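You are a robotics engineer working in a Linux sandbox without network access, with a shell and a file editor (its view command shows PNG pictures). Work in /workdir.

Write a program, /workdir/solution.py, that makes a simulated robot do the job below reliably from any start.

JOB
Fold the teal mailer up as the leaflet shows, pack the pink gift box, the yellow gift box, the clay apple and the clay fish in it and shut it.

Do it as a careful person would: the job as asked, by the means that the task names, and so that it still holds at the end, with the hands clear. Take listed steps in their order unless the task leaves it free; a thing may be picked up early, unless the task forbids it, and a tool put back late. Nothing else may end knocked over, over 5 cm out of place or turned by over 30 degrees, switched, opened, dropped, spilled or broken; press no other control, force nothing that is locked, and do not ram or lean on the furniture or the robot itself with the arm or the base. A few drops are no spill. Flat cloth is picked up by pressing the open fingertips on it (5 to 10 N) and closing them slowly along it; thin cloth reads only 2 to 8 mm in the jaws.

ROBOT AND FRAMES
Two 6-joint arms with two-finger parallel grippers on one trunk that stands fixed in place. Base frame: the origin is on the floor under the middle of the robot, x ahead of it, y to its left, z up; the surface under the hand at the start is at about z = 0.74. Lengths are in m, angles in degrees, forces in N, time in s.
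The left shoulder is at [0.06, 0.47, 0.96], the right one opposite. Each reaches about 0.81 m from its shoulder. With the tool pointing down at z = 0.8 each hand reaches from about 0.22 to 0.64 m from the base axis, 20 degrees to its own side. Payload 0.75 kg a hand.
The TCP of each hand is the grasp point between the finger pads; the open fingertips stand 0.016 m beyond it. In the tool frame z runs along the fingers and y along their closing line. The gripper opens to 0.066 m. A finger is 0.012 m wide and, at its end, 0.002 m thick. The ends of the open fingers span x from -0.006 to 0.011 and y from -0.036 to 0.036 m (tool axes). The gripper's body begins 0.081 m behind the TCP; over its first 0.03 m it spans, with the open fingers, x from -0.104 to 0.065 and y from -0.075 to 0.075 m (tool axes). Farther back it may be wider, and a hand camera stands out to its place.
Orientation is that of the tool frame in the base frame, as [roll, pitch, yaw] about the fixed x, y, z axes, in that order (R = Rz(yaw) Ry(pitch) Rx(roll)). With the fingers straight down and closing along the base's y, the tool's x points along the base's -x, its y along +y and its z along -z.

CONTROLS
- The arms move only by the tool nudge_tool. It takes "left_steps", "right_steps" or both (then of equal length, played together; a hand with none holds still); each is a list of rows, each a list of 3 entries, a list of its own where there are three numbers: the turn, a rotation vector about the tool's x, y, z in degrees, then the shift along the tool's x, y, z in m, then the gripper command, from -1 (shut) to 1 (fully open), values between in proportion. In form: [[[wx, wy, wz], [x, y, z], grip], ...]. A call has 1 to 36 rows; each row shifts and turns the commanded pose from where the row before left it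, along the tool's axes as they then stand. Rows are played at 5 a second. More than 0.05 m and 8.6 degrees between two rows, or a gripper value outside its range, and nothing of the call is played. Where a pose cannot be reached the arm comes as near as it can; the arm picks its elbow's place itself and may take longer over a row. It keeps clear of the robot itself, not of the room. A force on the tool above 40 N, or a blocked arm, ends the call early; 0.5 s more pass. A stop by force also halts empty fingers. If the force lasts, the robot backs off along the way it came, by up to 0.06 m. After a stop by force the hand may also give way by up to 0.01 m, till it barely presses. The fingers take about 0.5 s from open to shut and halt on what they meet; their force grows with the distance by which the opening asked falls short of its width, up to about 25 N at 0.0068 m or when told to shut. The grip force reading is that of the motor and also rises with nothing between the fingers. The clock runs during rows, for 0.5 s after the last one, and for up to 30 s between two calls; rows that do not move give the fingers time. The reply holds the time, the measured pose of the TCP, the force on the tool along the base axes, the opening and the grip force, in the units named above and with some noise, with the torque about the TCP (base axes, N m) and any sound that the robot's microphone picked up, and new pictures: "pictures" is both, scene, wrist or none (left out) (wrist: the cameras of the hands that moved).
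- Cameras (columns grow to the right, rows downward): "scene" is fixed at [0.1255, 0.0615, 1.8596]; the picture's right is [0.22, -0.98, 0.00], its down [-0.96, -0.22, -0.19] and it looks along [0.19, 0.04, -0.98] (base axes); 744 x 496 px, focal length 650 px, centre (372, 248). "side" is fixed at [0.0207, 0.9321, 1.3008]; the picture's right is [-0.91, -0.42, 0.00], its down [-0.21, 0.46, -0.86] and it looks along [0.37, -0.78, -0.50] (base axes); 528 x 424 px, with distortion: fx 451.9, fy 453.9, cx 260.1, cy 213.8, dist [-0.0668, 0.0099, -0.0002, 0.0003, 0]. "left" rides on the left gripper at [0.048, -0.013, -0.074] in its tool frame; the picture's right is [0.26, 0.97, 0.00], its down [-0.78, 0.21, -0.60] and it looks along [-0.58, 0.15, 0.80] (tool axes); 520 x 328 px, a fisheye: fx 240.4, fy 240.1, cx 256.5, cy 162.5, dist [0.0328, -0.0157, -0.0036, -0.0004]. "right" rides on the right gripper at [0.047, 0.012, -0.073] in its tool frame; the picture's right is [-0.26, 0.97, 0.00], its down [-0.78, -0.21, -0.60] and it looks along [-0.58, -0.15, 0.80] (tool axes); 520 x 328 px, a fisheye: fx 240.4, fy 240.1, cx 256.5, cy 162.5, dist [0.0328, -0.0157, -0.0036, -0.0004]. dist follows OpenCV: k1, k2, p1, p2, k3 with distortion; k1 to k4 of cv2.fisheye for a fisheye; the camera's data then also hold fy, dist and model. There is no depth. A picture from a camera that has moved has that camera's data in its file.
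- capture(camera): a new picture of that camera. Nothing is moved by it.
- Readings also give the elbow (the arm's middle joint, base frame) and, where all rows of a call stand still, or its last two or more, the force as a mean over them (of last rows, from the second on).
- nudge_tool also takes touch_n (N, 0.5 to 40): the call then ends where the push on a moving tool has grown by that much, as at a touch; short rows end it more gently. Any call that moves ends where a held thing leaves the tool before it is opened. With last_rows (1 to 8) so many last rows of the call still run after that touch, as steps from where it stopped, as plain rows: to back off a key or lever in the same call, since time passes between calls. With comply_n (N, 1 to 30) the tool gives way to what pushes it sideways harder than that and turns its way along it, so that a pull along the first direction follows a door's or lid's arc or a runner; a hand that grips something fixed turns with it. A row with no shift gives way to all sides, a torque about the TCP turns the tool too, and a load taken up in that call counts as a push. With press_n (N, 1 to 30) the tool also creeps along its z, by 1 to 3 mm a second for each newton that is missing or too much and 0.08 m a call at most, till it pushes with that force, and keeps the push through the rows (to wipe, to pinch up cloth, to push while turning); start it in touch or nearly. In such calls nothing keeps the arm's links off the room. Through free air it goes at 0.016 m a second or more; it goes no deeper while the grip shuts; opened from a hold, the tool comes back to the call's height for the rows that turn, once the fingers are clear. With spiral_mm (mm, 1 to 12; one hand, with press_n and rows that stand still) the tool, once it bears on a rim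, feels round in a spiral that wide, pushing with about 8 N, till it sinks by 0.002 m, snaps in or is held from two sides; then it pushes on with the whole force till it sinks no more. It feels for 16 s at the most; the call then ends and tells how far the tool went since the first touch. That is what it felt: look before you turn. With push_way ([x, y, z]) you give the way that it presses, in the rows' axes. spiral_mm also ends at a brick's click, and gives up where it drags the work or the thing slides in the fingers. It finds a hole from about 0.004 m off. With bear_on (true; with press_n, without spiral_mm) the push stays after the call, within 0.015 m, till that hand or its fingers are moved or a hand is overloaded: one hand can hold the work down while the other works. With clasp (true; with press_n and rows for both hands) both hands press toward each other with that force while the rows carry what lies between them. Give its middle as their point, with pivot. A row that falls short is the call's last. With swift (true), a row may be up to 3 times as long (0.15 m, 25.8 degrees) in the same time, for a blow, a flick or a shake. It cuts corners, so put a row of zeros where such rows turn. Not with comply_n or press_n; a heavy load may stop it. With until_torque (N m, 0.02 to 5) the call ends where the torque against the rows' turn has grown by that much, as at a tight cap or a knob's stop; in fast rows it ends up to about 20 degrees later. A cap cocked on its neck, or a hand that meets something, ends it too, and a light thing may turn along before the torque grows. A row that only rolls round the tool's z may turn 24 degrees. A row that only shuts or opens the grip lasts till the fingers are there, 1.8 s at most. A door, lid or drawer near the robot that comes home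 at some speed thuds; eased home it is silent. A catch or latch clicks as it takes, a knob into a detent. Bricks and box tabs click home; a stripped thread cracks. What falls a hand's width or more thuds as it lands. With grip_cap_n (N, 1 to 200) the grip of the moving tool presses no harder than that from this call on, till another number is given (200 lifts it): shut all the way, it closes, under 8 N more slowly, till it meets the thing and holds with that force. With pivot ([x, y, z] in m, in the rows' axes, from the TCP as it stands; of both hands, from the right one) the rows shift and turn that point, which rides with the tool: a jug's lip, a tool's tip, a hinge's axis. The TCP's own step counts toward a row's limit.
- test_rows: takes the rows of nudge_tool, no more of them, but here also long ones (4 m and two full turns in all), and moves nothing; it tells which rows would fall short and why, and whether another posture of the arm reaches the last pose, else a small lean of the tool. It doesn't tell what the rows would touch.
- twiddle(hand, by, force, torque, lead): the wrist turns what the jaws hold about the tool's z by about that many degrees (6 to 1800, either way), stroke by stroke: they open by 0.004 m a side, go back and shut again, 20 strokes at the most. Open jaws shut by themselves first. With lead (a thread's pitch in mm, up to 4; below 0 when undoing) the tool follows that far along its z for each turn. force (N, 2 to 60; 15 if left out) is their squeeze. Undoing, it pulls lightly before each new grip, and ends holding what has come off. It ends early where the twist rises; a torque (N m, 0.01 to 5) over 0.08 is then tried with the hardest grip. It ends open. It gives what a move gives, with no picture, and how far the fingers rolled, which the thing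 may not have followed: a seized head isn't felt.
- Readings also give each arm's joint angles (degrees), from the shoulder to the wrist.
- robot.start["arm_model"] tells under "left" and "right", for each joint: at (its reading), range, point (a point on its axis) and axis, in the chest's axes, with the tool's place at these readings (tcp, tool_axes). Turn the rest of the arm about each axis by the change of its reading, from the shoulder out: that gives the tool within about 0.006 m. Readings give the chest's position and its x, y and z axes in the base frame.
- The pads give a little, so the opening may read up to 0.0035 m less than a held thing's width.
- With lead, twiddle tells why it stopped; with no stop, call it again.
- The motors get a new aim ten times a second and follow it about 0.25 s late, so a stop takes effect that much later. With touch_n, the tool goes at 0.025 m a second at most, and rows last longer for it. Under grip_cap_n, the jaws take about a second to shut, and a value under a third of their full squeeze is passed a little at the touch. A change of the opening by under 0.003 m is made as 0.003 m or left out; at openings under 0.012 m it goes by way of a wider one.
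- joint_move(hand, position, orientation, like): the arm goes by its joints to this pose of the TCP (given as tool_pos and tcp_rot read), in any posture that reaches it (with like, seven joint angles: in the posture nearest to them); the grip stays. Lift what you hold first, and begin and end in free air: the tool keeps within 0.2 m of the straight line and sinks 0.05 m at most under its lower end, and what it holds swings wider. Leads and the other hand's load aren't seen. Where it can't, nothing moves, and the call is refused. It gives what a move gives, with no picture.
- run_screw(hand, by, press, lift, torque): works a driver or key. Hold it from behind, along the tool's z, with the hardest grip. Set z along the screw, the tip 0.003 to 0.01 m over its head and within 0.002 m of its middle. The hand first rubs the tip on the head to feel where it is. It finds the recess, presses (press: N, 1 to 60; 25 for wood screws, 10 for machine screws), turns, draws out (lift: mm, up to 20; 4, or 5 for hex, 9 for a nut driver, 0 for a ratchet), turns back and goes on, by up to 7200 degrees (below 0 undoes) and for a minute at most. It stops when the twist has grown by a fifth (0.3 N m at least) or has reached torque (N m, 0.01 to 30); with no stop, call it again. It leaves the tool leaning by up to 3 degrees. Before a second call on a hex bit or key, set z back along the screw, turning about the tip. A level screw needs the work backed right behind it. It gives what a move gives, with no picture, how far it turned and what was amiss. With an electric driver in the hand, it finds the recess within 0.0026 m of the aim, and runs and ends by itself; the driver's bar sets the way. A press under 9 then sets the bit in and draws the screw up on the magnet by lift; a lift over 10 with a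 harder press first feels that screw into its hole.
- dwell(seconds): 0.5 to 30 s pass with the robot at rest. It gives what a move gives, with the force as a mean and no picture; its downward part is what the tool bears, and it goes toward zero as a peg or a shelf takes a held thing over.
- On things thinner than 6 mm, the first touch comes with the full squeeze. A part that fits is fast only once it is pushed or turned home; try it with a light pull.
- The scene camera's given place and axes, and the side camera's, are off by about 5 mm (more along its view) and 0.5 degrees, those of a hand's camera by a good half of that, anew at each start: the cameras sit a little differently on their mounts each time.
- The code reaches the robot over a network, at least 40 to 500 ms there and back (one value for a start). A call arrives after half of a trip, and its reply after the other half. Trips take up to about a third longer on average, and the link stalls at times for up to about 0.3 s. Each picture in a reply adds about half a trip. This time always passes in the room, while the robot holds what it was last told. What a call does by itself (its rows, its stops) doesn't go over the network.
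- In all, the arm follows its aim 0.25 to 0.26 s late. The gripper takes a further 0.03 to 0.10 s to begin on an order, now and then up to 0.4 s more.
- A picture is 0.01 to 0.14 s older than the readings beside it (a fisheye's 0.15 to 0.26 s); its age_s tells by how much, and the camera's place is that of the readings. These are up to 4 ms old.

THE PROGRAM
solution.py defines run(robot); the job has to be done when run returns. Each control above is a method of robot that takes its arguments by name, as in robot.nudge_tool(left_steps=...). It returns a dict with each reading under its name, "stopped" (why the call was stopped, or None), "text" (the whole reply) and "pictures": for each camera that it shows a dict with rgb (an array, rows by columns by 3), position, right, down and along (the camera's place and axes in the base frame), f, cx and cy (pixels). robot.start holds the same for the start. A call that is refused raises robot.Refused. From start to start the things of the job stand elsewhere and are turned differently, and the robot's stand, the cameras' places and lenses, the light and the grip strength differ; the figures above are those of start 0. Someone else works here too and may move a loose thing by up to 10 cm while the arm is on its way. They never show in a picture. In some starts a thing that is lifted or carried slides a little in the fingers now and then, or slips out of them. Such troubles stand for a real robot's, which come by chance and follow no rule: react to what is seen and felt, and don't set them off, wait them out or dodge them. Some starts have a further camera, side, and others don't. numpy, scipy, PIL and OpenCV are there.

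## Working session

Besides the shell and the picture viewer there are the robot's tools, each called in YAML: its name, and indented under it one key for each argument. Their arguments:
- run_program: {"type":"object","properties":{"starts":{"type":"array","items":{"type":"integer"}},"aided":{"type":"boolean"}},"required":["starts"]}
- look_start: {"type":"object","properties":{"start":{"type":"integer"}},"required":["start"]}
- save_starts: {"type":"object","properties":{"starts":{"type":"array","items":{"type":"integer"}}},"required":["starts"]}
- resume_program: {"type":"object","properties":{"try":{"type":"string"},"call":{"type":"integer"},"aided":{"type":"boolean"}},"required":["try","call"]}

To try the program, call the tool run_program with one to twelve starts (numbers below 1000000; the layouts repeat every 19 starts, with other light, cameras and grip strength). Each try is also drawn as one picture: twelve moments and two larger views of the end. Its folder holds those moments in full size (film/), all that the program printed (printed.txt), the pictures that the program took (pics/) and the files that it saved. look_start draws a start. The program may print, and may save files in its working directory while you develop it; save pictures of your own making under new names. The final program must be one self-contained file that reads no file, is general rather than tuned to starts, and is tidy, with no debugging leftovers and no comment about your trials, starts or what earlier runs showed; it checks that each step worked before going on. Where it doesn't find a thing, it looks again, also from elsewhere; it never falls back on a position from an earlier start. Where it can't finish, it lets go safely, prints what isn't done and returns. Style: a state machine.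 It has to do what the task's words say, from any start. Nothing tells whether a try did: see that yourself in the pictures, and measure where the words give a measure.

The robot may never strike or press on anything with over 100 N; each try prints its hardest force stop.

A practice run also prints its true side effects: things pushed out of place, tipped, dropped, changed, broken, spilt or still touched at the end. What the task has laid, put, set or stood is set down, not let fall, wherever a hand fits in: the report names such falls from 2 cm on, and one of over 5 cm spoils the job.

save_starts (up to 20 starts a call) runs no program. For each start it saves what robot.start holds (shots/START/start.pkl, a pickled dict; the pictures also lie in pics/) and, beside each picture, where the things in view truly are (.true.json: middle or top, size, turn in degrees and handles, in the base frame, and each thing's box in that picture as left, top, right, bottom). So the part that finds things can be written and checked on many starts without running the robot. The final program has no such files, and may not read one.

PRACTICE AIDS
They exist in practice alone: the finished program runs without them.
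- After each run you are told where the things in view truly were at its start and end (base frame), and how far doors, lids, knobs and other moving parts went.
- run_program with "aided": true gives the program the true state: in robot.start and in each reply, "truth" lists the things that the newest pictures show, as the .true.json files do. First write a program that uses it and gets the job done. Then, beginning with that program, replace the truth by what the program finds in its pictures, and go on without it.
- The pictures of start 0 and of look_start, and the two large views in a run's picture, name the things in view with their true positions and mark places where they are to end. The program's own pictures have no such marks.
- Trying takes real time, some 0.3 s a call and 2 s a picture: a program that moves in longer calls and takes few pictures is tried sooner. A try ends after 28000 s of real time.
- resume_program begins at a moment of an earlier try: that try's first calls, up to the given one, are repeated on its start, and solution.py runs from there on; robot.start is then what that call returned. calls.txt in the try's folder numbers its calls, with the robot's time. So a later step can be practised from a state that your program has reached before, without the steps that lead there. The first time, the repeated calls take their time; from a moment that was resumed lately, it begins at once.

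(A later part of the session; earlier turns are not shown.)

```bash
cd /workdir && cat src/d_carrying.py src/f_closing.py src/g_job.py
```

```text
# ---------------------------------------------------------------- carrying

GROUND = Frame.on_table(0, 0, 0)
HAND_CORNERS = np.array([(x, y, z) for xs, ys, zs in (
    ((-32, 22), (-75, 75), (-81,)), ((-104, 65), (-25, 25), (-81, -120)), ((-30, 30), (-32, 32), (-215,)))
    for x in xs for y in ys for z in zs]) - TIP
STAND_EDGE, STAND_TOP = 200.0, 110.0     # the hands keep ahead of the robot's stand or above it
GRIP_HEIGHT, CARRY, HOVER, OVER_WALL, TRAVEL = 4.0, 42.0, 70.0, 88.0, 125.0     # heights of the fingertips
GENTLE_GRIP, FULL_GRIP = 5.0, 200.0
WORK_ZONE = 360.0                        # the things lie farther out than this while the mailer is folded
PARKING = [(x, y) for y in (410, 460) for x in (390, 320, 460)]
DRAG_SPOTS = [(u * su, v * sv) for u, v in ((122, 0), (115, 84), (65, 88), (0, 88), (50, 0))
              for su in SIDES for sv in ENDS] + [(u, 170) for u in (-55, 0, 55)]

Grasp = namedtuple("Grasp", "twist lean")
Grasp.__doc__ = "The angle from a thing's length to the hand's camera block, and the fingers' lean toward that block."
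Slot = namedtuple("Slot", "u v twist lean")
SLOTS = {
    "pink gift box": Slot(25, 28, 90, -20),
    "clay apple": Slot(-34, 29, 0, -20),
    "yellow gift box": Slot(25, -19, 90, 0),
    "clay fish": Slot(-34, -18, 0, 0),
}


def hand_for(name):
    return int(np.sign(SLOTS[name].u))


def is_round(name):
    return THINGS[name].length < 1.15 * THINGS[name].width


def parking_grasps(name):
    twists = range(0, 360, 30) if is_round(name) else range(0, 360, 90) if THINGS[name].square else \
        [twist + off for twist in (0, 180) for off in (0, -30, 30)]
    return [Grasp(twist, lean) for twist in twists for lean in (0, 15, -15, 25, -25, 35, -35)]


def packing_grasps(name):
    slot = SLOTS[name]
    return [Grasp(slot.twist + twist, slot.lean) for twist in range(0, 360, 30 if is_round(name) else 180)]


def grasp_axes(grasp, at):
    return tool(at.heading + grasp.twist, grasp.lean, at.heading + grasp.twist)


def over(at, height):
    return vec(*at.place[:2], height)


class Carrier(Watcher):
    """The moves that carry the four things and slide the flat blank."""

    def __init__(self, robot):
        super().__init__(robot)
        self.lag, self.held = dict.fromkeys(SIDES, 11.0), None

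    def effort(self, name, grasp, at):
        """How awkward it is to hold a thing this way where `at` says; infinite if the hand cannot."""
        arm, axes = self.arms[hand_for(name)], grasp_axes(grasp, at)
        corners = Frame(over(at, GRIP_HEIGHT), axes)(HAND_CORNERS)
        postures = [arm.joints_for(GROUND(over(at, height)), axes, NEUTRAL) for height in (GRIP_HEIGHT, TRAVEL)]
        if any(q is None or q[1] > 66 or abs(q[3]) > 100 or q[4] < 15 or abs(q[5]) > 160 for q in postures) \
                or np.any((corners[:, 0] < STAND_EDGE) & (corners[:, 2] < STAND_TOP)):
            return np.inf
        fingers = at.place[:2] + np.outer((-38, 38), axes[:2, 1])
        crowding = sum(np.maximum(48 - np.linalg.norm(fingers - other.place[:2], axis=1), 0).sum()
                       for other_name, other in self.things.items() if other_name != name)
        askew = 0 if is_round(name) else abs(wrap(grasp.twist, 90))
        return abs(grasp.lean) + askew + 0.1 * abs(postures[0][5]) + 4 * crowding \
            + 0.3 * max(corners[:, 0].max() - 520, 0)

    def easiest(self, name, grasps, at):
        efforts = [self.effort(name, grasp, at) for grasp in grasps]
        return grasps[int(np.argmin(efforts))] if np.isfinite(min(efforts)) else None

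    def hover(self, name, grasps):
        """Brings a hand over a thing, until its camera confirms the place; gives the grasp and its axes."""
        side = hand_for(name)
        for _ in range(4):
            before = self.things.pop(name)
            grasp = self.easiest(name, grasps, before)
            if grasp is None:
                raise Stopped(f"the {name} is out of reach")
            self.go(GROUND, {side: [Way(over(before, TRAVEL), grasp_axes(grasp, before), OPEN, NO_PUSH)]}, by_joints=True)
            self.go(GROUND, {side: [Way(over(before, HOVER)), Way()]})
            at = self.view(SIDES[side]).spot(name, before.place[:2], (140, 140), cell=1.0)
            if at is None:
                raise Stopped(f"the {name} is not where it was")
            twisted = 0 if is_round(name) else wrap(at.heading - before.heading, 180)
            self.things[name] = at = at._replace(heading=before.heading + twisted)
            if np.linalg.norm(at.place - before.place) < 15 and abs(twisted) < 15:
                return grasp, grasp_axes(grasp, at)
        raise Stopped(f"the {name} does not lie still")

    def pick(self, name, grasps):
        """Takes a thing gently and lifts it; gives the grasp."""
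        side = hand_for(name)
        grasp, axes = self.hover(name, grasps)
        at = self.things.pop(name)
        self.go(GROUND, {side: [Way(over(at, 32), axes), Way(over(at, 14)), Way()]}, step=12)
        if GROUND.local(self.arms[side].pose.origin)[2] > 18:
            raise Stopped(f"the fingers came down on the {name}")
        self.go(GROUND, {side: [Way(over(at, GRIP_HEIGHT)), Way()]}, step=5)
        self.go(GROUND, {side: [Way(grip=SHUT)] + [Way()] * 5}, grip_cap_n=GENTLE_GRIP)
        self.held = name
        self.check_hold()
        self.go(GROUND, {side: [Way(over(at, CARRY)), Way()]}, step=12)
        self.check_hold()
        return grasp

    def check_hold(self):
        name, thing = self.held, THINGS[self.held]
        if not thing.width - 14 < self.arms[hand_for(name)].width < thing.length + 7:
            self.held = None
            raise Stopped(f"the {name} is not in the fingers")

    def set_down(self, frame, tip):
        """Lowers the held thing until it stands, lets go and rises again."""
        side = hand_for(self.held)
        self.go(frame, {side: [Way(tip + 12 * UP)]}, step=15)
        self.check_hold()
        self.go(frame, {side: [Way(tip, push=-1.5 * UP), Way(), Way()]}, step=4)
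        self.held = None
        self.arms[side].grip = opening(min(self.arms[side].width + 11, FULL_OPENING))
        self.go(frame, {side: [Way()] * 4}, grip_cap_n=FULL_GRIP)
        self.go(frame, {side: [Way(tip + 25 * UP, push=NO_PUSH), Way(vec(*tip[:2], TRAVEL))]}, step=20)

    def park(self, name):
        """Moves a thing out of the hands' way, to where it is easily taken for packing."""
        side = hand_for(name)
        grasp = self.pick(name, parking_grasps(name))
        places = [Sighting(GROUND(vec(x, -side * y, 0)), way) for x, y in PARKING for way in range(0, 360, 30)]

        def cost(at):
            nearest = min((np.linalg.norm(other.place - at.place) for other in self.things.values()), default=np.inf)
            return self.effort(name, grasp, at) + 10 * max(100 - nearest, 0) + 0.3 * abs(at.place[1]) \
                + min(self.effort(name, later, at) for later in packing_grasps(name))

        at = min(places, key=cost)
        self.go(GROUND, {side: [Way(over(at, CARRY), grasp_axes(grasp, at))]}, step=20, by_joints=True)
        self.set_down(GROUND, over(at, GRIP_HEIGHT))
        self.found(name, self.view(SIDES[side]).spot(name, at.place[:2], (140, 140), cell=1.0))

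    def pack(self, name):
        """Sets a thing on its place in the mailer."""
        side, slot = hand_for(name), SLOTS[name]
        beside = vec(side * 190, slot.v - 10, 0)
        self.pick(name, packing_grasps(name))
        self.go(self.mailer, {side: [Way(beside + CARRY * UP, tool(270, slot.lean, 270))]}, step=20, by_joints=True)
        self.check_hold()
        self.go(self.mailer, {side: [Way(vec(side * 150, beside[1], OVER_WALL)), Way(vec(slot.u, slot.v, OVER_WALL)),
                                     Way()]}, step=15)
        self.set_down(self.mailer, vec(slot.u, slot.v, BOARD + GRIP_HEIGHT))
        self.found(name, self.view(SIDES[side]).spot(name, self.mailer.origin[:2], (100, 110), BOARD, cell=1.0))
        self.go(self.mailer, {side: [Way(vec(side * ASIDE[0], beside[1], TRAVEL))]})
        self.look()

    def slide_blank(self, goal):
        """Slides the blank toward a place with a fingertip of each hand; these lag, so they go a little far."""
        start, flat = self.mailer, self.folds["back"] < 10
        twist, shift = np.clip(wrap(goal.yaw - start.yaw), -40, 40), goal.origin - start.origin
        stages = [Frame.on_table(*(start.origin + shift * share)[:2], start.yaw + twist * share)
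                  for share in np.linspace(0, 1, 6)]
        axes = {side: AHEAD.axes @ mirrored(Way(axes=tool(90 if flat else 0, 30, 180)), side).axes for side in SIDES}

        def leverage(side, spot):
            track = np.array([stage(spot) for stage in stages])
            if track[:, 0].min() < 280 or any(self.arms[side].joints_for(tip, axes[side], NEUTRAL) is None
                                              for tip in [*track, track[-1] + vec(20, 0, 0)]):
                return -np.inf
            return np.min([-side * (tip - stage.origin)[1] for tip, stage in zip(track, stages)])

        choice = [vec(u, v, BOARD) for u, v in DRAG_SPOTS if flat or v == 0]
        spots = {side: max(choice, key=lambda spot: leverage(side, spot)) for side in SIDES}
        drifts = {side: stages[-1](spot) - start(spot) for side, spot in spots.items()}
        ahead = {side: drift / max(np.linalg.norm(drift), 6) for side, drift in drifts.items()}

        def tip(side, stage, height=0.0, force=0.0, pull=0.0):
            lead = ahead[side] * self.lag[side] * (stage is not start)
            return Way(stage(spots[side]) + lead + height * UP, axes[side], SHUT, force * (pull * ahead[side] - UP))

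        def play(*ways, **options):
            self.go(Frame(), {side: [tip(side, *way) for way in ways] for side in SIDES}, **options)

        play((start, 110), by_joints=True)
        play((start, 11), step=20)
        play((start, 0, 3), (start, 0, 8), (start, 0, 8), step=3)
        play(*[(stage, 0, 8, 0.3) for stage in stages], (stages[-1], 0, 8), (stages[-1], 0, 8), step=6)
        play((stages[-1], 5), (stages[-1], 110), step=20)
        self.shape = Shape(stages[-1], self.folds)
        self.look()
        for side, spot in spots.items():
            self.lag[side] = np.clip(self.lag[side] + 0.6 * (stages[-1](spot) - self.mailer(spot)) @ ahead[side], 0, 25)


# ---------------------------------------------------------------- shutting

LEVEL = tool(0, 74, 180)                 # fingers nearly level, pointing in from the right and closing along v
BACK_SET = 88.0                          # where the latched side walls hold the back wall
LID_LENGTH = TUCK_HINGE - LID_HINGE


def on_lid(lid, u, height, ahead):
    """A point `height` from the lid's hinge and `ahead` of its middle plane, toward the inside."""
    return panel_frames({"back": BACK_SET, "lid": lid})["lid"](vec(u, LID_HINGE + height, BOARD / 2 + ahead))


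def along_lid(lid):
    return to_front(BACK_SET + lid - 90) @ LEVEL


class Closer(Folder):
    """The moves that fold the lid's flaps and shut it."""

    def bend_tuck(self, side):
        """Pinches the tuck flap from the side and turns it about its crease."""
        lid = self.folds["lid"]

        def flap(tuck, u, width):
            tip = on_lid(lid, u, LID_LENGTH + 30 * cosd(tuck), 30 * sind(tuck))
            return Way(tip, to_front(BACK_SET + lid + tuck - 90) @ tool(0, 90, 180), opening(width), NO_PUSH)

        tuck = self.folds["tuck"]
        self.aside(side, flap(tuck, 0, 60))
        self.act(side, [flap(tuck, 150, 60), flap(tuck, 42, 60)])
        self.squeeze(side, [flap(tuck, 42, width) for width in (45, 30, 15, 0, 0, 0)])
        self.squeeze(side, [flap(angle, 42, 0) for angle in np.linspace(tuck, 108, 9)[1:]])
        self.wait(4)
        self.squeeze(side, [flap(angle, 42, 0) for angle in (90, 75, 62)])
        self.act(side, [flap(62, 42, 24), Way(), Way()])
        self.act(side, [flap(62, 150, 24), Way(ASIDE)])

    def flatten_wing(self, side):
        """Pushes one wing round with a finger, and pinches it flat against the lid."""
        lid = self.folds["lid"]

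        def wing(angle, gap=2.5, force=4):
            give = np.interp(angle, (0, 15, 45, 90, 135, 150), (0, 13, 15, 11, 5, 3))
            ahead = 35 * sind(angle) - gap * cosd(angle) + give
            width = max(44 * (angle <= 90), ahead + 6)
            tip = on_lid(lid, WING_HINGE + 35 * cosd(angle) + gap * sind(angle), 45, ahead - width / 2)
            return Way(tip, along_lid(lid), opening(width), -force * vec(sind(angle), cosd(angle), 0))

        start = wing(0, 26, 0)
        self.aside(side, start)
        self.act(side, [start._replace(tip=start.tip + vec(50, 0, 0)), start])
        self.act(side, [wing(0, force=0), wing(15), wing(30), wing(45)], step=6)
        self.act(side, [wing(angle) for angle in (60, 75, 90)], step=6)
        self.squeeze(side, [wing(angle) for angle in (105, 120, 135)], step=5)
        self.squeeze(side, [wing(150, force=0), Way(on_lid(lid, 48, 47, 2), grip=SHUT)] + [Way()] * 3, step=5)
        self.wait(10)

    def free_wing(self, side, lid):
        """Slides the fingers off a flattened wing."""
        self.act(side, [Way(on_lid(lid, 48, 47, 5), along_lid(lid), opening(22), NO_PUSH), Way(), Way()])
        self.act(side, [Way(on_lid(lid, 70, 49, 8), grip=opening(34)), Way(on_lid(lid, 100, 52, 8))], step=8)
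        self.act(side, [Way(on_lid(lid, 150, 52, 8)), Way(ASIDE)])

    def tip_lid(self, side, far=48):
        """Swings the lid forward while it is pinched, bearing down on the mailer through it."""
        self.squeeze(side, [Way(on_lid(lid, 48, 47, 2), along_lid(lid), push=-7 * UP)
                            for lid in np.linspace(self.folds["lid"], far, 7)], step=6, swing=5)
        self.wait(5)
        self.squeeze(side, [Way(on_lid(lid, 48, 47, 2), along_lid(lid), push=-3 * UP) for lid in (40, 30)], step=6)

    def tuck_in(self, side):
        """Forks the lid's front edge, one fingertip on the lid and one on the tuck flap, and leads the flap in."""
        upright = tool(180, 16, 180)

        def fork(lid, tuck, reach=35, lift=0.0, down=0, back=0):
            tilt = BACK_SET + lid - 90
            down_lid, down_tuck = vec(0, sind(tilt), -cosd(tilt)), vec(0, -sind(tilt + tuck), cosd(tilt + tuck))
            front = on_lid(lid, -42, LID_LENGTH, 0) + down_tuck * reach + to_front(-90) @ down_tuck * 2
            rear = on_lid(lid, -42, LID_LENGTH, -2)
            if tilt > (180 - tuck) / 2:
                rear = rear + down_lid * reach
            else:
                rear = rear + down_lid * max(0, (rear - front)[2]) / cosd(tilt)
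                rear = vec(-42, rear[1] + 2, front[2])
            across, leaning = rear - front, tool(180, np.interp(lid, (25, 54), (25, 16)), 180)
            return Way((front + rear) / 2 + lift * UP, to_front(bearing(across[1:])) @ leaning,
                       opening(np.linalg.norm(across)), vec(0, back, -down))

        def press(lid, reach, lean, force):
            return finger_at(on_lid(lid, -42, LID_LENGTH - reach, -2), to_front(lean) @ upright, FULL_OPENING, 90,
                             -force * UP)

        def stop(gap, force=0, u=-62, z=40):
            return Way(vec(u, WALL_HINGE + 11 + gap, z), to_front(-22) @ tool(90, 50, 0), SHUT, vec(0, -force, 0))

        lid, tuck = self.folds["lid"], self.folds["tuck"]
        self.aside(side, fork(lid, tuck), stop(0))
        self.act(side, [Way(ASIDE + 80 * UP), fork(lid, tuck, lift=30), fork(lid, tuck, lift=8)],
                 [stop(30, u=-200, z=100)])
        self.act(side, [fork(angle, tuck + 6, down=2) for angle in np.linspace(lid, 54, 5)], step=5)
        self.act(side, hold=[stop(24, u=-90, z=50), stop(12), stop(0), Way()], step=12)
        self.squeeze(side, [fork(54, angle, down=3, back=force) for angle, force in ((80, 2), (95, 4), (108, 4), (120, 4))],
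                     [stop(0, force) for force in (2, 4, 4, 4)], step=4, swing=4)
        self.squeeze(side, [fork(angle, 120, down=4, back=4) for angle in (60, 66)], step=3)
        self.squeeze(side, [fork(74, 112, 25, down=4, back=2)], [stop(0, 2)], step=3)
        self.act(side, [press(75, 25, 15, 4), Way()], [stop(0)], step=4)
        self.act(side, [press(82, 28, 8, 5), press(92, 30, 0, 6)], step=4)
        self.act(side, [press(92, 30, 0, 12), Way(), Way()], [stop(20), stop(30, u=-200, z=100), Way(ASIDE * vec(-1, 1, 1))])
        self.wait(10)
        self.act(side, [Way(push=NO_PUSH), Way(vec(-20, -55, 110)), Way(ASIDE)])
        self.look({"lid": (20, 91, 93), "tuck": (40, 88, 110)})

    def fold_flaps(self, side):
        """Folds one wing in, and the tuck flap too if it is still flat; after the second wing, tips the lid."""
        wing, other = (f"{SIDES[s]} wing" for s in (side, -side))
        expected = {wing: (0, 100, 130), "lid": (-25, self.folds["lid"], 50), "tuck": (0, 60, 100)}
        self.hold_wall(side)
        if self.folds["tuck"] < 35:
            self.bend_tuck(side)
        self.flatten_wing(side)
        if self.folds[other] < 60:
            self.free_wing(side, self.folds["lid"])
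            self.leave_wall(side)
        else:
            self.release_wall(side)
            self.tip_lid(side)
            self.free_wing(side, 30)
            expected["lid"] = (-25, 24, 60)
        self.look(expected)


# ---------------------------------------------------------------- the state machine

TRIES = {"slide_blank": 10, "park": 5, "pack": 5, "find_things": 10, "recover": 12}
SHUT_LID = 85.0


class Job(Closer):
    """What has been seen and felt decides the next state; each state ends by looking at what it has done."""

    def __init__(self, robot):
        super().__init__(robot)
        self.tries = Counter()

    def to_slide(self, place, twist):
        """Whether the blank still has to be slid to a place; the longer that takes, the less exact it need be."""
        slack = 1 + 0.25 * max(self.tries["slide_blank", place] - 3, 0)
        return self.off(place, vec(10, 20) * slack, twist * slack)

    def next_state(self):
        if self.shape is None:
            return ("survey",)
        folds, loose = self.folds, [name for name in SLOTS if name not in self.packed]
        if any(name not in self.things for name in loose):
            return ("find_things",)
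        for name in sorted(loose, key=lambda name: -abs(self.things[name].place[1])):
            at = self.things[name]
            in_the_way = len(self.latched) < 2 and abs(at.place[1]) < WORK_ZONE
            if in_the_way or self.easiest(name, packing_grasps(name), at) is None:
                return "park", name
        if folds["back"] < 15:
            if self.to_slide(NEAR_PLACE, 6):
                return "slide_blank", NEAR_PLACE
            if folds["lid"] + folds["back"] < 6:
                return ("crease_lid",)
            return ("crease_front",) if folds["front"] < 8 else ("lift_lid",)
        if folds["front"] < 55:
            return ("slide_blank", WORK_PLACE) if self.to_slide(WORK_PLACE, 4) else ("raise_front",)
        if folds["lid"] < 60 and self.off(WORK_PLACE, (22, 40), 12):
            return "fetch_back", 1 if self.mailer.origin[1] > 0 else -1
        if folds["back"] < 60:
            return ("raise_back",)
        for side in SIDES:
            if side not in self.latched and min(folds[f"{SIDES[side]} {end} ear"] for end in ENDS.values()) < 60:
                return "fold_ears", side
        for side in (-1, 1):
            if side not in self.latched:
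                if self.latched and folds["lid"] > 1:
                    return "open_lid", -side
                bent = folds[f"{SIDES[side]} top"] + folds[f"{SIDES[side]} inner"] > 45
                return "fold_side" if bent else "bend_side", side
        if loose:
            return "pack", loose[0]
        for side in SIDES:
            if folds[f"{SIDES[side]} wing"] < 60:
                return "fold_flaps", side
        if folds["lid"] < SHUT_LID:
            return "tuck_in", 1
        return None

    def survey(self):
        self.both(AHEAD, [LOOKOUTS[0]], by_joints=True)
        self.realign()
        self.shape = search(self.view("scene"), Shape(Frame.on_table(360, 0, -90), {}), range(-180, 180, 6), 250)
        if self.gauge() < 0.7:
            self.shape = None

    def find_things(self):
        self.seek([name for name in SLOTS if name not in self.packed and name not in self.things])

    def withdraw(self):
        """Sets down what is still held, lets go, and draws both hands back along their fingers."""
        for arm in self.arms.values():
            arm.relax()
        if self.held and self.arms[side := hand_for(self.held)].width > THINGS[self.held].width - 14:
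            below = vec(*self.arms[side].pose.origin[:2], GRIP_HEIGHT)
            with suppress(Stopped):
                self.move(GROUND, {side: [Way(below)]}, step=5, touch_n=10)
        self.held = None
        for arm in self.arms.values():
            arm.grip = max(arm.grip, opening(min(arm.width + 14, FULL_OPENING)))
        self.move(GROUND, {side: [Way()] * 4 for side in SIDES}, grip_cap_n=FULL_GRIP)
        for side, arm in self.arms.items():
            at = GROUND.inverse() @ arm.pose
            back = at.origin - at.axes[:, 2] * 70
            for tip in (back, vec(*back[:2], max(back[2], TRAVEL))) if at.origin[2] < 2 * TRAVEL else ():
                with suppress(Stopped):
                    self.move(GROUND, {side: [Way(tip)]}, step=15)

    def recover(self):
        self.withdraw()
        if self.shape is not None:
            self.look()

    def undone(self):
        """The parts of the job that are left."""
        shut = self.shape is not None and self.folds["lid"] >= SHUT_LID
        return ["folding the mailer up"] * (len(self.latched) < 2) \
            + [f"packing the {name}" for name in SLOTS if name not in self.packed] + ["shutting it"] * (not shut)

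    def run(self):
        state = self.next_state()
        while state:
            self.tries[state] += 1
            if self.tries[state] > TRIES.get(state[0], 3):
                raise Trouble(f"{state[0]} did not work")
            try:
                getattr(self, state[0])(*state[1:])
                state = self.next_state()
            except (Stopped, self.robot.Refused) as reason:
                print(f"{state[0]} was interrupted: {reason}")
                state = ("recover",)


def run(robot):
    job = Job(robot)
    try:
        job.run()
        print("The mailer is folded, packed and shut.")
    except Trouble as reason:
        with suppress(robot.Refused):
            job.withdraw()
        print(f"Gave up, as {reason}. Not done: {', '.join(job.undone())}.")
```

```bash
cd /workdir && cat src/e_folding.py; cat full.py
```

```text
# ---------------------------------------------------------------- folding

NEAR_PLACE = Frame.on_table(383, -92, -90)   # here the flat lid stays clear of the leaflet
WORK_PLACE = Frame.on_table(390, 0, -90)     # here the hands stay clear of the robot's stand
WALL_HOLD = vec(-46, -WALL_HINGE, 9)     # where the holding hand clamps the front wall
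WALL_HOLD_AXES = tool(180, 12, 0)
BASE_HOLD = Way(vec(5, -20, 4), tool(0, 36, 0), opening(50))
FRONT_HOLD = Way(vec(10, -86, 4), to_front(5) @ tool(0, 22, 0), opening(24))     # presses the flat front wall down


def finger_at(point, axes, width, toward, push=NO_PUSH):
    """The way that puts the tip of the finger which lies farther `toward` on a point."""
    across = axes[:, 1] * np.sign(axes[:, 1] @ heading(toward))
    return Way(point - across * width / 2, axes, opening(width), push)


def on_panel(name, u, v, folds):
    """A point on the outer face of a panel, and the panel's axes."""
    frame = panel_frames(folds)[name]
    return frame(vec(u, v, 0)), frame.axes


def swung(point, angle, end=1):
    """Where a point of the flat blank goes as all behind the back wall's hinge, or the front wall's, turns up."""
    hinge = vec(0, end * WALL_HINGE, BOARD / 2)
    return hinge + to_front(angle) @ (point - hinge)


def behind_wing(angle, u, force=0, under=None, end=1):
    """The way that lays one finger behind the wing, with the lid swung up by `angle`."""
    normal = to_front(angle) @ UP
    axes = tool(90, 50, 180) @ about_z(-min(angle, 100))
    under = 12 * max(0, 1 - angle / 90) if under is None else under
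    tip = swung(vec(u, WALL_HINGE + 128, 0), angle, end) - normal * under + axes[:, 1] * FULL_OPENING / 2
    return Way(tip, axes, OPEN, normal * force)


def on_inner_wall(outer, top, inner, distance):
    """A point just off the right inner wall's outer face, `distance` from its crease, and the way it gives."""
    point, axes = on_panel("right inner", INNER_HINGE + distance, -3,
                           {"right outer": outer, "right top": top, "right inner": inner})
    return point - axes[:, 2], axes[:, 2]


def astride(u, z, width=None, push=NO_PUSH):
    """The way that holds the fingers across a side wall; they are shut if no width is given."""
    return Way(vec(u, -3, z), to_front(20) @ tool(270), SHUT if width is None else opening(width), push)


class Folder(Carrier):
    """The folding moves. Each is written for the right hand at work on the right side, the left one holding."""

    def off(self, place, reach, twist):
        """Whether the mailer is farther from a place than this, or more turned."""
        return np.any(np.abs(self.mailer.origin - place.origin)[:2] > reach) \
            or abs(wrap(self.mailer.yaw - place.yaw)) > twist

    def act(self, side, work=None, hold=None, **options):
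        paths = {s: [mirrored(way, side) for way in ways] for s, ways in ((side, work), (-side, hold)) if ways}
        self.go(self.mailer, paths, **options)

    def squeeze(self, side, work, hold=None, **options):
        """Like act, for closing the fingers on card that gives way, which the robot may take for a lost hold."""
        for _ in range(4):
            try:
                return self.act(side, work, hold, **options)
            except Stopped as reason:
                if "left the tool" not in str(reason):
                    raise
                self.act(side, hold=[Way()])
        raise Stopped("the fingers found no hold")

    def where(self, side):
        """Where the fingertips of one hand are, as on the right side of the mailer."""
        return self.mailer.local(self.arms[side].pose.origin) * vec(side, 1, 1)

    def aside(self, side, work=None, hold=None):
        """Turns the hands, beside the mailer, into the poses that these ways have."""
        self.act(side, work and [Way(ASIDE, work.axes, work.grip, NO_PUSH)],
                 hold and [Way(ASIDE * vec(-1, 1, 1), hold.axes, hold.grip, NO_PUSH)], by_joints=True)

    def hold_down(self, side, way, force, work=None):
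        """Sets the holding hand down, and presses from where it has truly come to rest."""
        over = way.tip + vec(0, -6, 95)
        self.act(side, hold=[Way(over, way.axes, way.grip)])
        self.act(side, work, [Way(way.tip + 11 * UP)], step=20)
        self.act(side, hold=[Way(way.tip, push=-5 * UP)], step=2.5)
        arm = self.arms[-side]
        arm.aim = arm.joints + arm.offsets
        self.act(side, hold=[Way(push=-force * UP * 0.7), Way(push=-force * UP), Way()])

    def let_go(self, side, work=None):
        """Takes the holding hand up and aside."""
        at = self.mailer.local(self.arms[-side].goal.origin) * vec(side, 1, 1)
        self.act(side, work, [Way(at + 6 * UP, push=NO_PUSH), Way(at + vec(-10, -6, 95)), Way(ASIDE * vec(-1, 1, 1))])

    def hold_wall(self, side, work=None):
        """Holds the mailer down by its front wall, which the fingers clamp upright."""
        holding = Way(WALL_HOLD + vec(0, -6, 91), WALL_HOLD_AXES, opening(60))
        self.aside(side, work and work[0], holding)
        self.act(side, hold=[holding])
        self.act(side, work, [Way(WALL_HOLD + vec(0, -4, 31)), Way(WALL_HOLD + 24 * UP)], step=20)
        self.act(side, hold=[Way(grip=opening(width)) for width in (45, 30, 18, 12, 12)] + [Way(WALL_HOLD)], step=8)
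        self.act(side, hold=[Way(grip=opening(width)) for width in (6, 0, 0)])
        self.act(side, hold=[Way(push=-force * UP) for force in (8, 15, 22, 22)])

    def release_wall(self, side):
        self.act(side, hold=[Way(push=NO_PUSH), Way(grip=opening(14)), Way(), Way(), Way(WALL_HOLD + 24 * UP),
                             Way(grip=opening(40))])
        self.let_go(side)

    def leave_wall(self, side):
        """Takes the working hand aside, and slides the mailer back to the working place before letting it go."""
        self.act(side, [Way(ASIDE)], [Way(push=NO_PUSH)])
        if self.off(WORK_PLACE, 6, 2):
            self.shape = Shape(WORK_PLACE, self.folds)
            self.act(side, hold=[Way(WALL_HOLD + UP, WALL_HOLD_AXES), Way(), Way()], step=4, swing=2)
        self.release_wall(side)

    def fetch_back(self, side):
        """Brings a mailer with upright walls back to the working place."""
        self.hold_wall(side)
        self.leave_wall(side)
        self.look()

    def crease_lid(self):
        """Lifts a wing's edge by friction until the lid's crease gives, which leaves a gap under the wing."""
        corner, outward = vec(112, 215.4, 0), heading(71)
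        steep = turn(np.cross(UP, outward) * 8) @ tool(161, 28, 161)

        def edge(angle, along=0.0, across=0.0, off=0.0, up=0.0):
            point = swung(corner + outward * off, angle) + UP * (2 + up)
            return finger_at(point, steep, FULL_OPENING, 71, to_front(angle) @ (UP * across - outward * along))

        self.aside(1, edge(0), BASE_HOLD)
        self.act(1, [edge(0, off=9, up=70)])
        self.hold_down(1, BASE_HOLD, 25, [edge(0, off=9, up=15), edge(0, across=-3, off=9)])
        self.act(1, [edge(0, 0, -3), edge(0, 9, -2), Way(), Way()], [Way(), Way(push=4 * outward - 25 * UP)], step=4)
        self.act(1, [edge(0.5, 9), edge(12, 9, 2), edge(20, 9, 2), edge(33, 8, 2)], step=3)
        self.act(1, [edge(22, 3), edge(14, off=12), edge(14, off=18, up=70)], [Way(push=-20 * UP)], step=8)
        self.let_go(1, [Way(ASIDE)])
        self.look({"lid": (-3, 11, 40), "back": (-3, 0, 20)})

    def slip_under_wing(self, holding, force):
        """Holds the blank down, and slips a finger into the gap under the right wing."""
        self.aside(1, behind_wing(0, 155), holding)
        self.hold_down(1, holding, force, [behind_wing(0, 165, under=-70), behind_wing(0, 150, under=-15)])
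        self.act(1, [behind_wing(0, 146, under=-1), behind_wing(0, 114, under=-1)], step=8)

    def crease_front(self):
        """With the front wall held down, lifts all the rest by a wing, which leaves a gap under that wall."""
        self.slip_under_wing(FRONT_HOLD, 22)
        self.act(1, [behind_wing(4, 104, 1, 2, -1), behind_wing(9, 96, 1, 6, -1)], step=6)
        self.act(1, [behind_wing(angle, 94, 1.5, 8, -1) for angle in (20, 30, 40, 52)], step=10)
        self.wait(4)
        self.act(1, [behind_wing(angle, u, 0, 8, -1) for angle, u in ((40, 98), (25, 106), (12, 125), (10, 175))], step=15)
        self.let_go(1, [behind_wing(10, 175, under=-60, end=-1), Way(ASIDE)])
        self.look({"front": (-3, 18, 50), "lid": (-3, 11, 40), "back": (-3, 0, 40)})

    def lift_lid(self):
        """Swings the lid up by a wing until the back wall's crease gives."""
        self.slip_under_wing(BASE_HOLD, 25)
        self.act(1, [behind_wing(6, 104, 1, 2), behind_wing(14, 96, 2)], step=6)
        self.act(1, [behind_wing(angle, u, 2.5) for angle, u in ((25, 94), (40, 96), (55, 102), (70, 108), (80, 110))],
                 step=8)
        self.act(1, [behind_wing(angle, u) for angle, u in ((65, 112), (50, 115), (35, 170))], step=14)
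        self.let_go(1, [Way(ASIDE)])
        self.look({"back": (0, 30, 70), "lid": (-5, 11, 50)})

    def raise_front(self):
        """Hooks a finger under the front wall's edge, then bends the wall far over so that it stays upright."""
        steep, leaning = to_front(8) @ tool(180, 18, 180), to_front(10) @ tool(180, 35, 180)

        def at(v, z, push=NO_PUSH, axes=steep, width=FULL_OPENING):
            return finger_at(vec(24, v, z), axes, width, 270, push)

        def face(angle, force):
            point, axes = on_panel("front", 24, -WALL_HINGE - 44, {"front": angle})
            return at(point[1], point[2] + 4, force * axes[:, 2], leaning, 26)

        holding = Way(vec(-12, 26, 6), tool(5, 40, 5) @ about_z(-12), opening(28))
        self.aside(1, at(0, 0), holding)
        self.act(1, [at(-126, 70)])
        self.hold_down(1, holding, 25, [at(-126, 25), at(-123, 4)])
        self.act(1, [at(-112, 5, vec(0, 1, 0)), at(-104, 16, vec(0, 3, 1)), at(-95, 28, vec(0, 4, 1)),
                     at(-80, 38, vec(0, 4, 1), leaning, 46), at(-61, 44, vec(0, 4, 0), leaning, 26)],
                 [Way(push=vec(0, -3, -25))], step=6)
        self.act(1, [face(105, 5), face(120, 5), face(135, 5), face(150, 7)], step=6)
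        self.wait(10)
        self.act(1, [face(angle, 0) for angle in range(135, 59, -15)], step=12)
        self.let_go(1, [at(-90, 100, axes=leaning, width=26), Way(ASIDE)])
        self.look({"front": (0, 85, 100), "left front ear": (-45, -5, 10), "right front ear": (-45, -5, 10)})

    def raise_back(self):
        """Bends the back wall far over, with a finger behind one of the lid's wings, so that it stays upright."""
        holding = Way(vec(-138, -12, 7), tool(0, 50, 0), OPEN)
        self.aside(1, behind_wing(25, 0), holding)
        self.hold_down(1, holding, 28, [behind_wing(25, 170), behind_wing(25, 105)])
        self.act(1, [behind_wing(angle, 94, 2.5) for angle in (45, 60, 75, 90, 105, 120, 132, 143, 154)], step=8)
        self.wait(10)
        self.act(1, [behind_wing(angle, u) for angle, u in ((135, 95), (120, 100), (100, 110), (80, 118), (74, 170))],
                 step=12)
        self.let_go(1, [Way(ASIDE)])
        self.look({"back": (20, 82, 110), "lid": (-5, 12, 50),
                   "left back ear": (-45, -10, 20), "right back ear": (-45, -10, 20)})

    def fold_ears(self, side):
        """Swings the two ears of one side far in, so that they stay square to their walls."""
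        def ear(end, angle, force=0, r=44, z=14):
            along, normal = vec(cosd(angle), -end * sind(angle), 0), vec(sind(angle), end * cosd(angle), 0)
            poses = ((151, 45, 195), (88, 50, 168)) if end > 0 else ((124, 48, 163), (150, 42, 168))
            axes = tool(*(np.interp(angle, (0, 148), pair) for pair in zip(*poses)))
            return Way(vec(EAR_HINGE, 60 * end, z) + along * r + normal * 5, axes, SHUT, -normal * force)

        self.hold_wall(side, [ear(1, -30, r=110, z=60)])
        for end in (1, -1):
            self.act(side, [ear(end, 0, r=72, z=25), ear(end, -32, r=68), ear(end, -32)], step=20)
            self.act(side, [ear(end, angle, 2.5) for angle in (-15, 0, 20, 40, 60, 80, 100, 120, 135, 148)], step=8)
            self.wait(8)
            self.act(side, [ear(end, angle) for angle in (120, 95, 70)] + [ear(end, 40, r=90, z=30)], step=15)
        self.leave_wall(side)
        self.look({"front": (55, 78, 100), "back": (55, 78, 100),
                   **{f"{SIDES[side]} {end} ear": (-30, 90, 130) for end in ENDS.values()}})

    def set_back_wall(self, side):
        """Nudges the back wall upright again, which the ears have pushed out."""
        self.aside(side, behind_wing(76, 0))
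        self.act(side, [behind_wing(76, 170), behind_wing(76, 105)], step=20)
        self.act(side, [behind_wing(104, 105, 1.5)] + [Way()] * 4, step=8)
        self.act(side, [behind_wing(82, 108), behind_wing(82, 170), Way(ASIDE)], step=20)

    def slip_under_side(self, side):
        """Lifts the held mailer a little, to get a finger under the flat side wall."""
        def flat(u, z):
            return finger_at(vec(u, -3, z), tool(90, 42, 180), FULL_OPENING, 0)

        self.act(side, [flat(250, 40), flat(240, 12)], [Way(push=NO_PUSH), Way(WALL_HOLD + 34 * UP)], step=8)
        self.act(side, [flat(230, 4), flat(194, 4)], step=8)
        self.act(side, hold=[Way(WALL_HOLD)], step=6)
        self.act(side, hold=[Way(push=-force * UP) for force in (8, 15, 22, 22)])

    def bend_side(self, side):
        """Bends a side wall's two outer creases; the second one goes farthest with the wall let back out."""
        def under(outer, top, distance, force, lean, along=0):
            point, normal = on_inner_wall(outer, top, 12, distance)
            return finger_at(point, tool(90, lean, 180), FULL_OPENING, 0, normal * force + about_y(90) @ normal * along)

        name = SIDES[side]
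        raised = self.folds[f"{name} outer"]
        start = under(raised - 18, 0, 22, 0, 42)
        self.hold_wall(side)
        self.aside(side, start)
        if raised < 25:
            self.slip_under_side(side)
        else:
            self.act(side, [start._replace(tip=start.tip - 70 * start.axes[:, 2]), start], step=12)
        self.act(side, [under(outer, 14, 22, 2, max(42, 33 + outer / 5)) for outer in (20, 32, 45, 60, 75)
                        if outer > min(raised, 70)], step=6)
        self.act(side, [under(90, 10, 23, 4, 50, 1), under(90, 22, 23, 7, 50, 3), under(90, 38, 21, 7, 50, 3),
                        under(90, 55, 17, 7, 50, 2), under(90, 70, 14, 7, 50, 2)], step=4)
        self.act(side, [under(84, 74, 13, 8, 48, 2), under(76, 84, 13, 8, 45, 2), under(68, 94, 13, 8, 42, 2),
                        under(58, 104, 13, 8, 40, 1), under(48, 114, 13, 8, 38)], step=3)
        self.wait(3)
        self.act(side, [under(48, 87, 13, 0, 40), under(45, 57, 13, 0, 42), Way(vec(150, -3, 110))], step=10)
        self.leave_wall(side)
        self.look_at_side(side)

    def look_at_side(self, side):
        name, walls = SIDES[side], (75, 88, 92) if self.latched else (55, 80, 92)
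        self.look({f"{name} outer": (0, 48, 92), f"{name} top": (0, 58, 100), f"{name} inner": (0, 5, 110),
                   "front": walls, "back": walls})

    def roll_side(self, side):
        """Stands the outer wall against the ears and rolls the inner wall over them, down into the mailer."""
        def over(outer, top, inner, distance, force, lean, width=None):
            point, normal = on_inner_wall(outer, top, inner, distance)
            return finger_at(point + vec(1, 0, 0), to_front(20) @ tool(270, lean, 180), width or 98 - point[0], 180,
                             normal * force)

        start = over(36, 58, 5, 12, 0, 15, 45)
        self.aside(side, start)
        self.act(side, [Way(vec(185, -3, 95)), start], step=20)
        self.act(side, [over(55, 60, 5, 12, 1, 15, 45), over(75, 63, 6, 13, 2, 15, 45), over(90, 68, 8, 15, 3, 15, 40)],
                 step=6)
        self.act(side, [over(90, 82, 14, 18, 5, 14), over(90, 90, 30, 22, 6, 11), over(90, 90, 55, 26, 5, 6)], step=3)
        self.act(side, [astride(81, 36, 34), astride(80, 10, 36), Way()], step=4)

    def seat_tabs(self, side):
        """Pinches the inner wall's foot over the slots and presses the wall home; tells whether it clicked."""
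        clicks = self.clicks
        for way in (astride(83, 10, 26), astride(85, 11, 20), astride(90, 12)):
            self.squeeze(side, [way, Way(), Way(), Way()])
        self.squeeze(side, [Way()] * 4, grip_cap_n=8)
        wall = self.where(side)[0]
        self.squeeze(side, [Way(push=-10 * UP), astride(wall, 8, push=-22 * UP)] + [Way()] * 5)
        self.act(side, [astride(wall, 10, 30), Way(), Way(), Way()], grip_cap_n=200)
        self.act(side, [astride(wall, 78, 30)], step=15)
        self.act(side, [astride(wall - 2, 76), Way(), Way(), Way()])
        self.act(side, [astride(wall - 2, 64, push=-3 * UP), Way()], step=2.5)
        self.act(side, [Way(push=-force * UP) for force in (8, 13, 18, 22, 26, 26, 26)])
        self.act(side, [Way(push=NO_PUSH), astride(wall, 85)], step=15)
        return self.clicks - clicks

    def fold_side(self, side):
        """Makes the double wall of one side."""
        self.hold_wall(side)
        if not self.latched:
            self.set_back_wall(side)
        self.roll_side(side)
        clicks = self.seat_tabs(side)
        self.leave_wall(side)
        if clicks < 2:
            return self.look_at_side(side)
        self.latched.add(side)
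        self.assume({f"{SIDES[side]} {part}": 90 for part in ("outer", "top", "inner", "front ear", "back ear")})
        self.look({"front": (75, 88, 92), "back": (75, 88, 92), "lid": (-25, self.folds["lid"], 25)})

    def open_lid(self, side):
        """Bends the lid back, out of the way, with the fingers astride its edge."""
        def front(lid, u=68, gap=0.0, force=0):
            frame = panel_frames({"back": 88, "lid": lid})["lid"]
            axes = tool(90, 50, 180) @ about_z(-90 - 0.6 * lid)
            return finger_at(frame(vec(u, LID_HINGE + 72, BOARD + gap)), axes, FULL_OPENING, 270,
                             -frame.axes[:, 2] * force)

        start = self.folds["lid"] - 6
        self.hold_wall(side)
        self.aside(side, front(start))
        self.act(side, [front(start, 160, 32), front(start, gap=32)], step=20)
        self.act(side, [front(lid, force=3) for lid in np.linspace(start, -30, 4)], step=8)
        self.wait(3)
        self.act(side, [front(-5, gap=28), front(-5, 160, 28)], step=20)
        self.leave_wall(side)
        self.look({"lid": (-30, -8, 25)})
import sys; sys.path.insert(0,'/workdir')
from dev import *
def run(robot):
    d=harness(Job)(robot); guard(d)
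```

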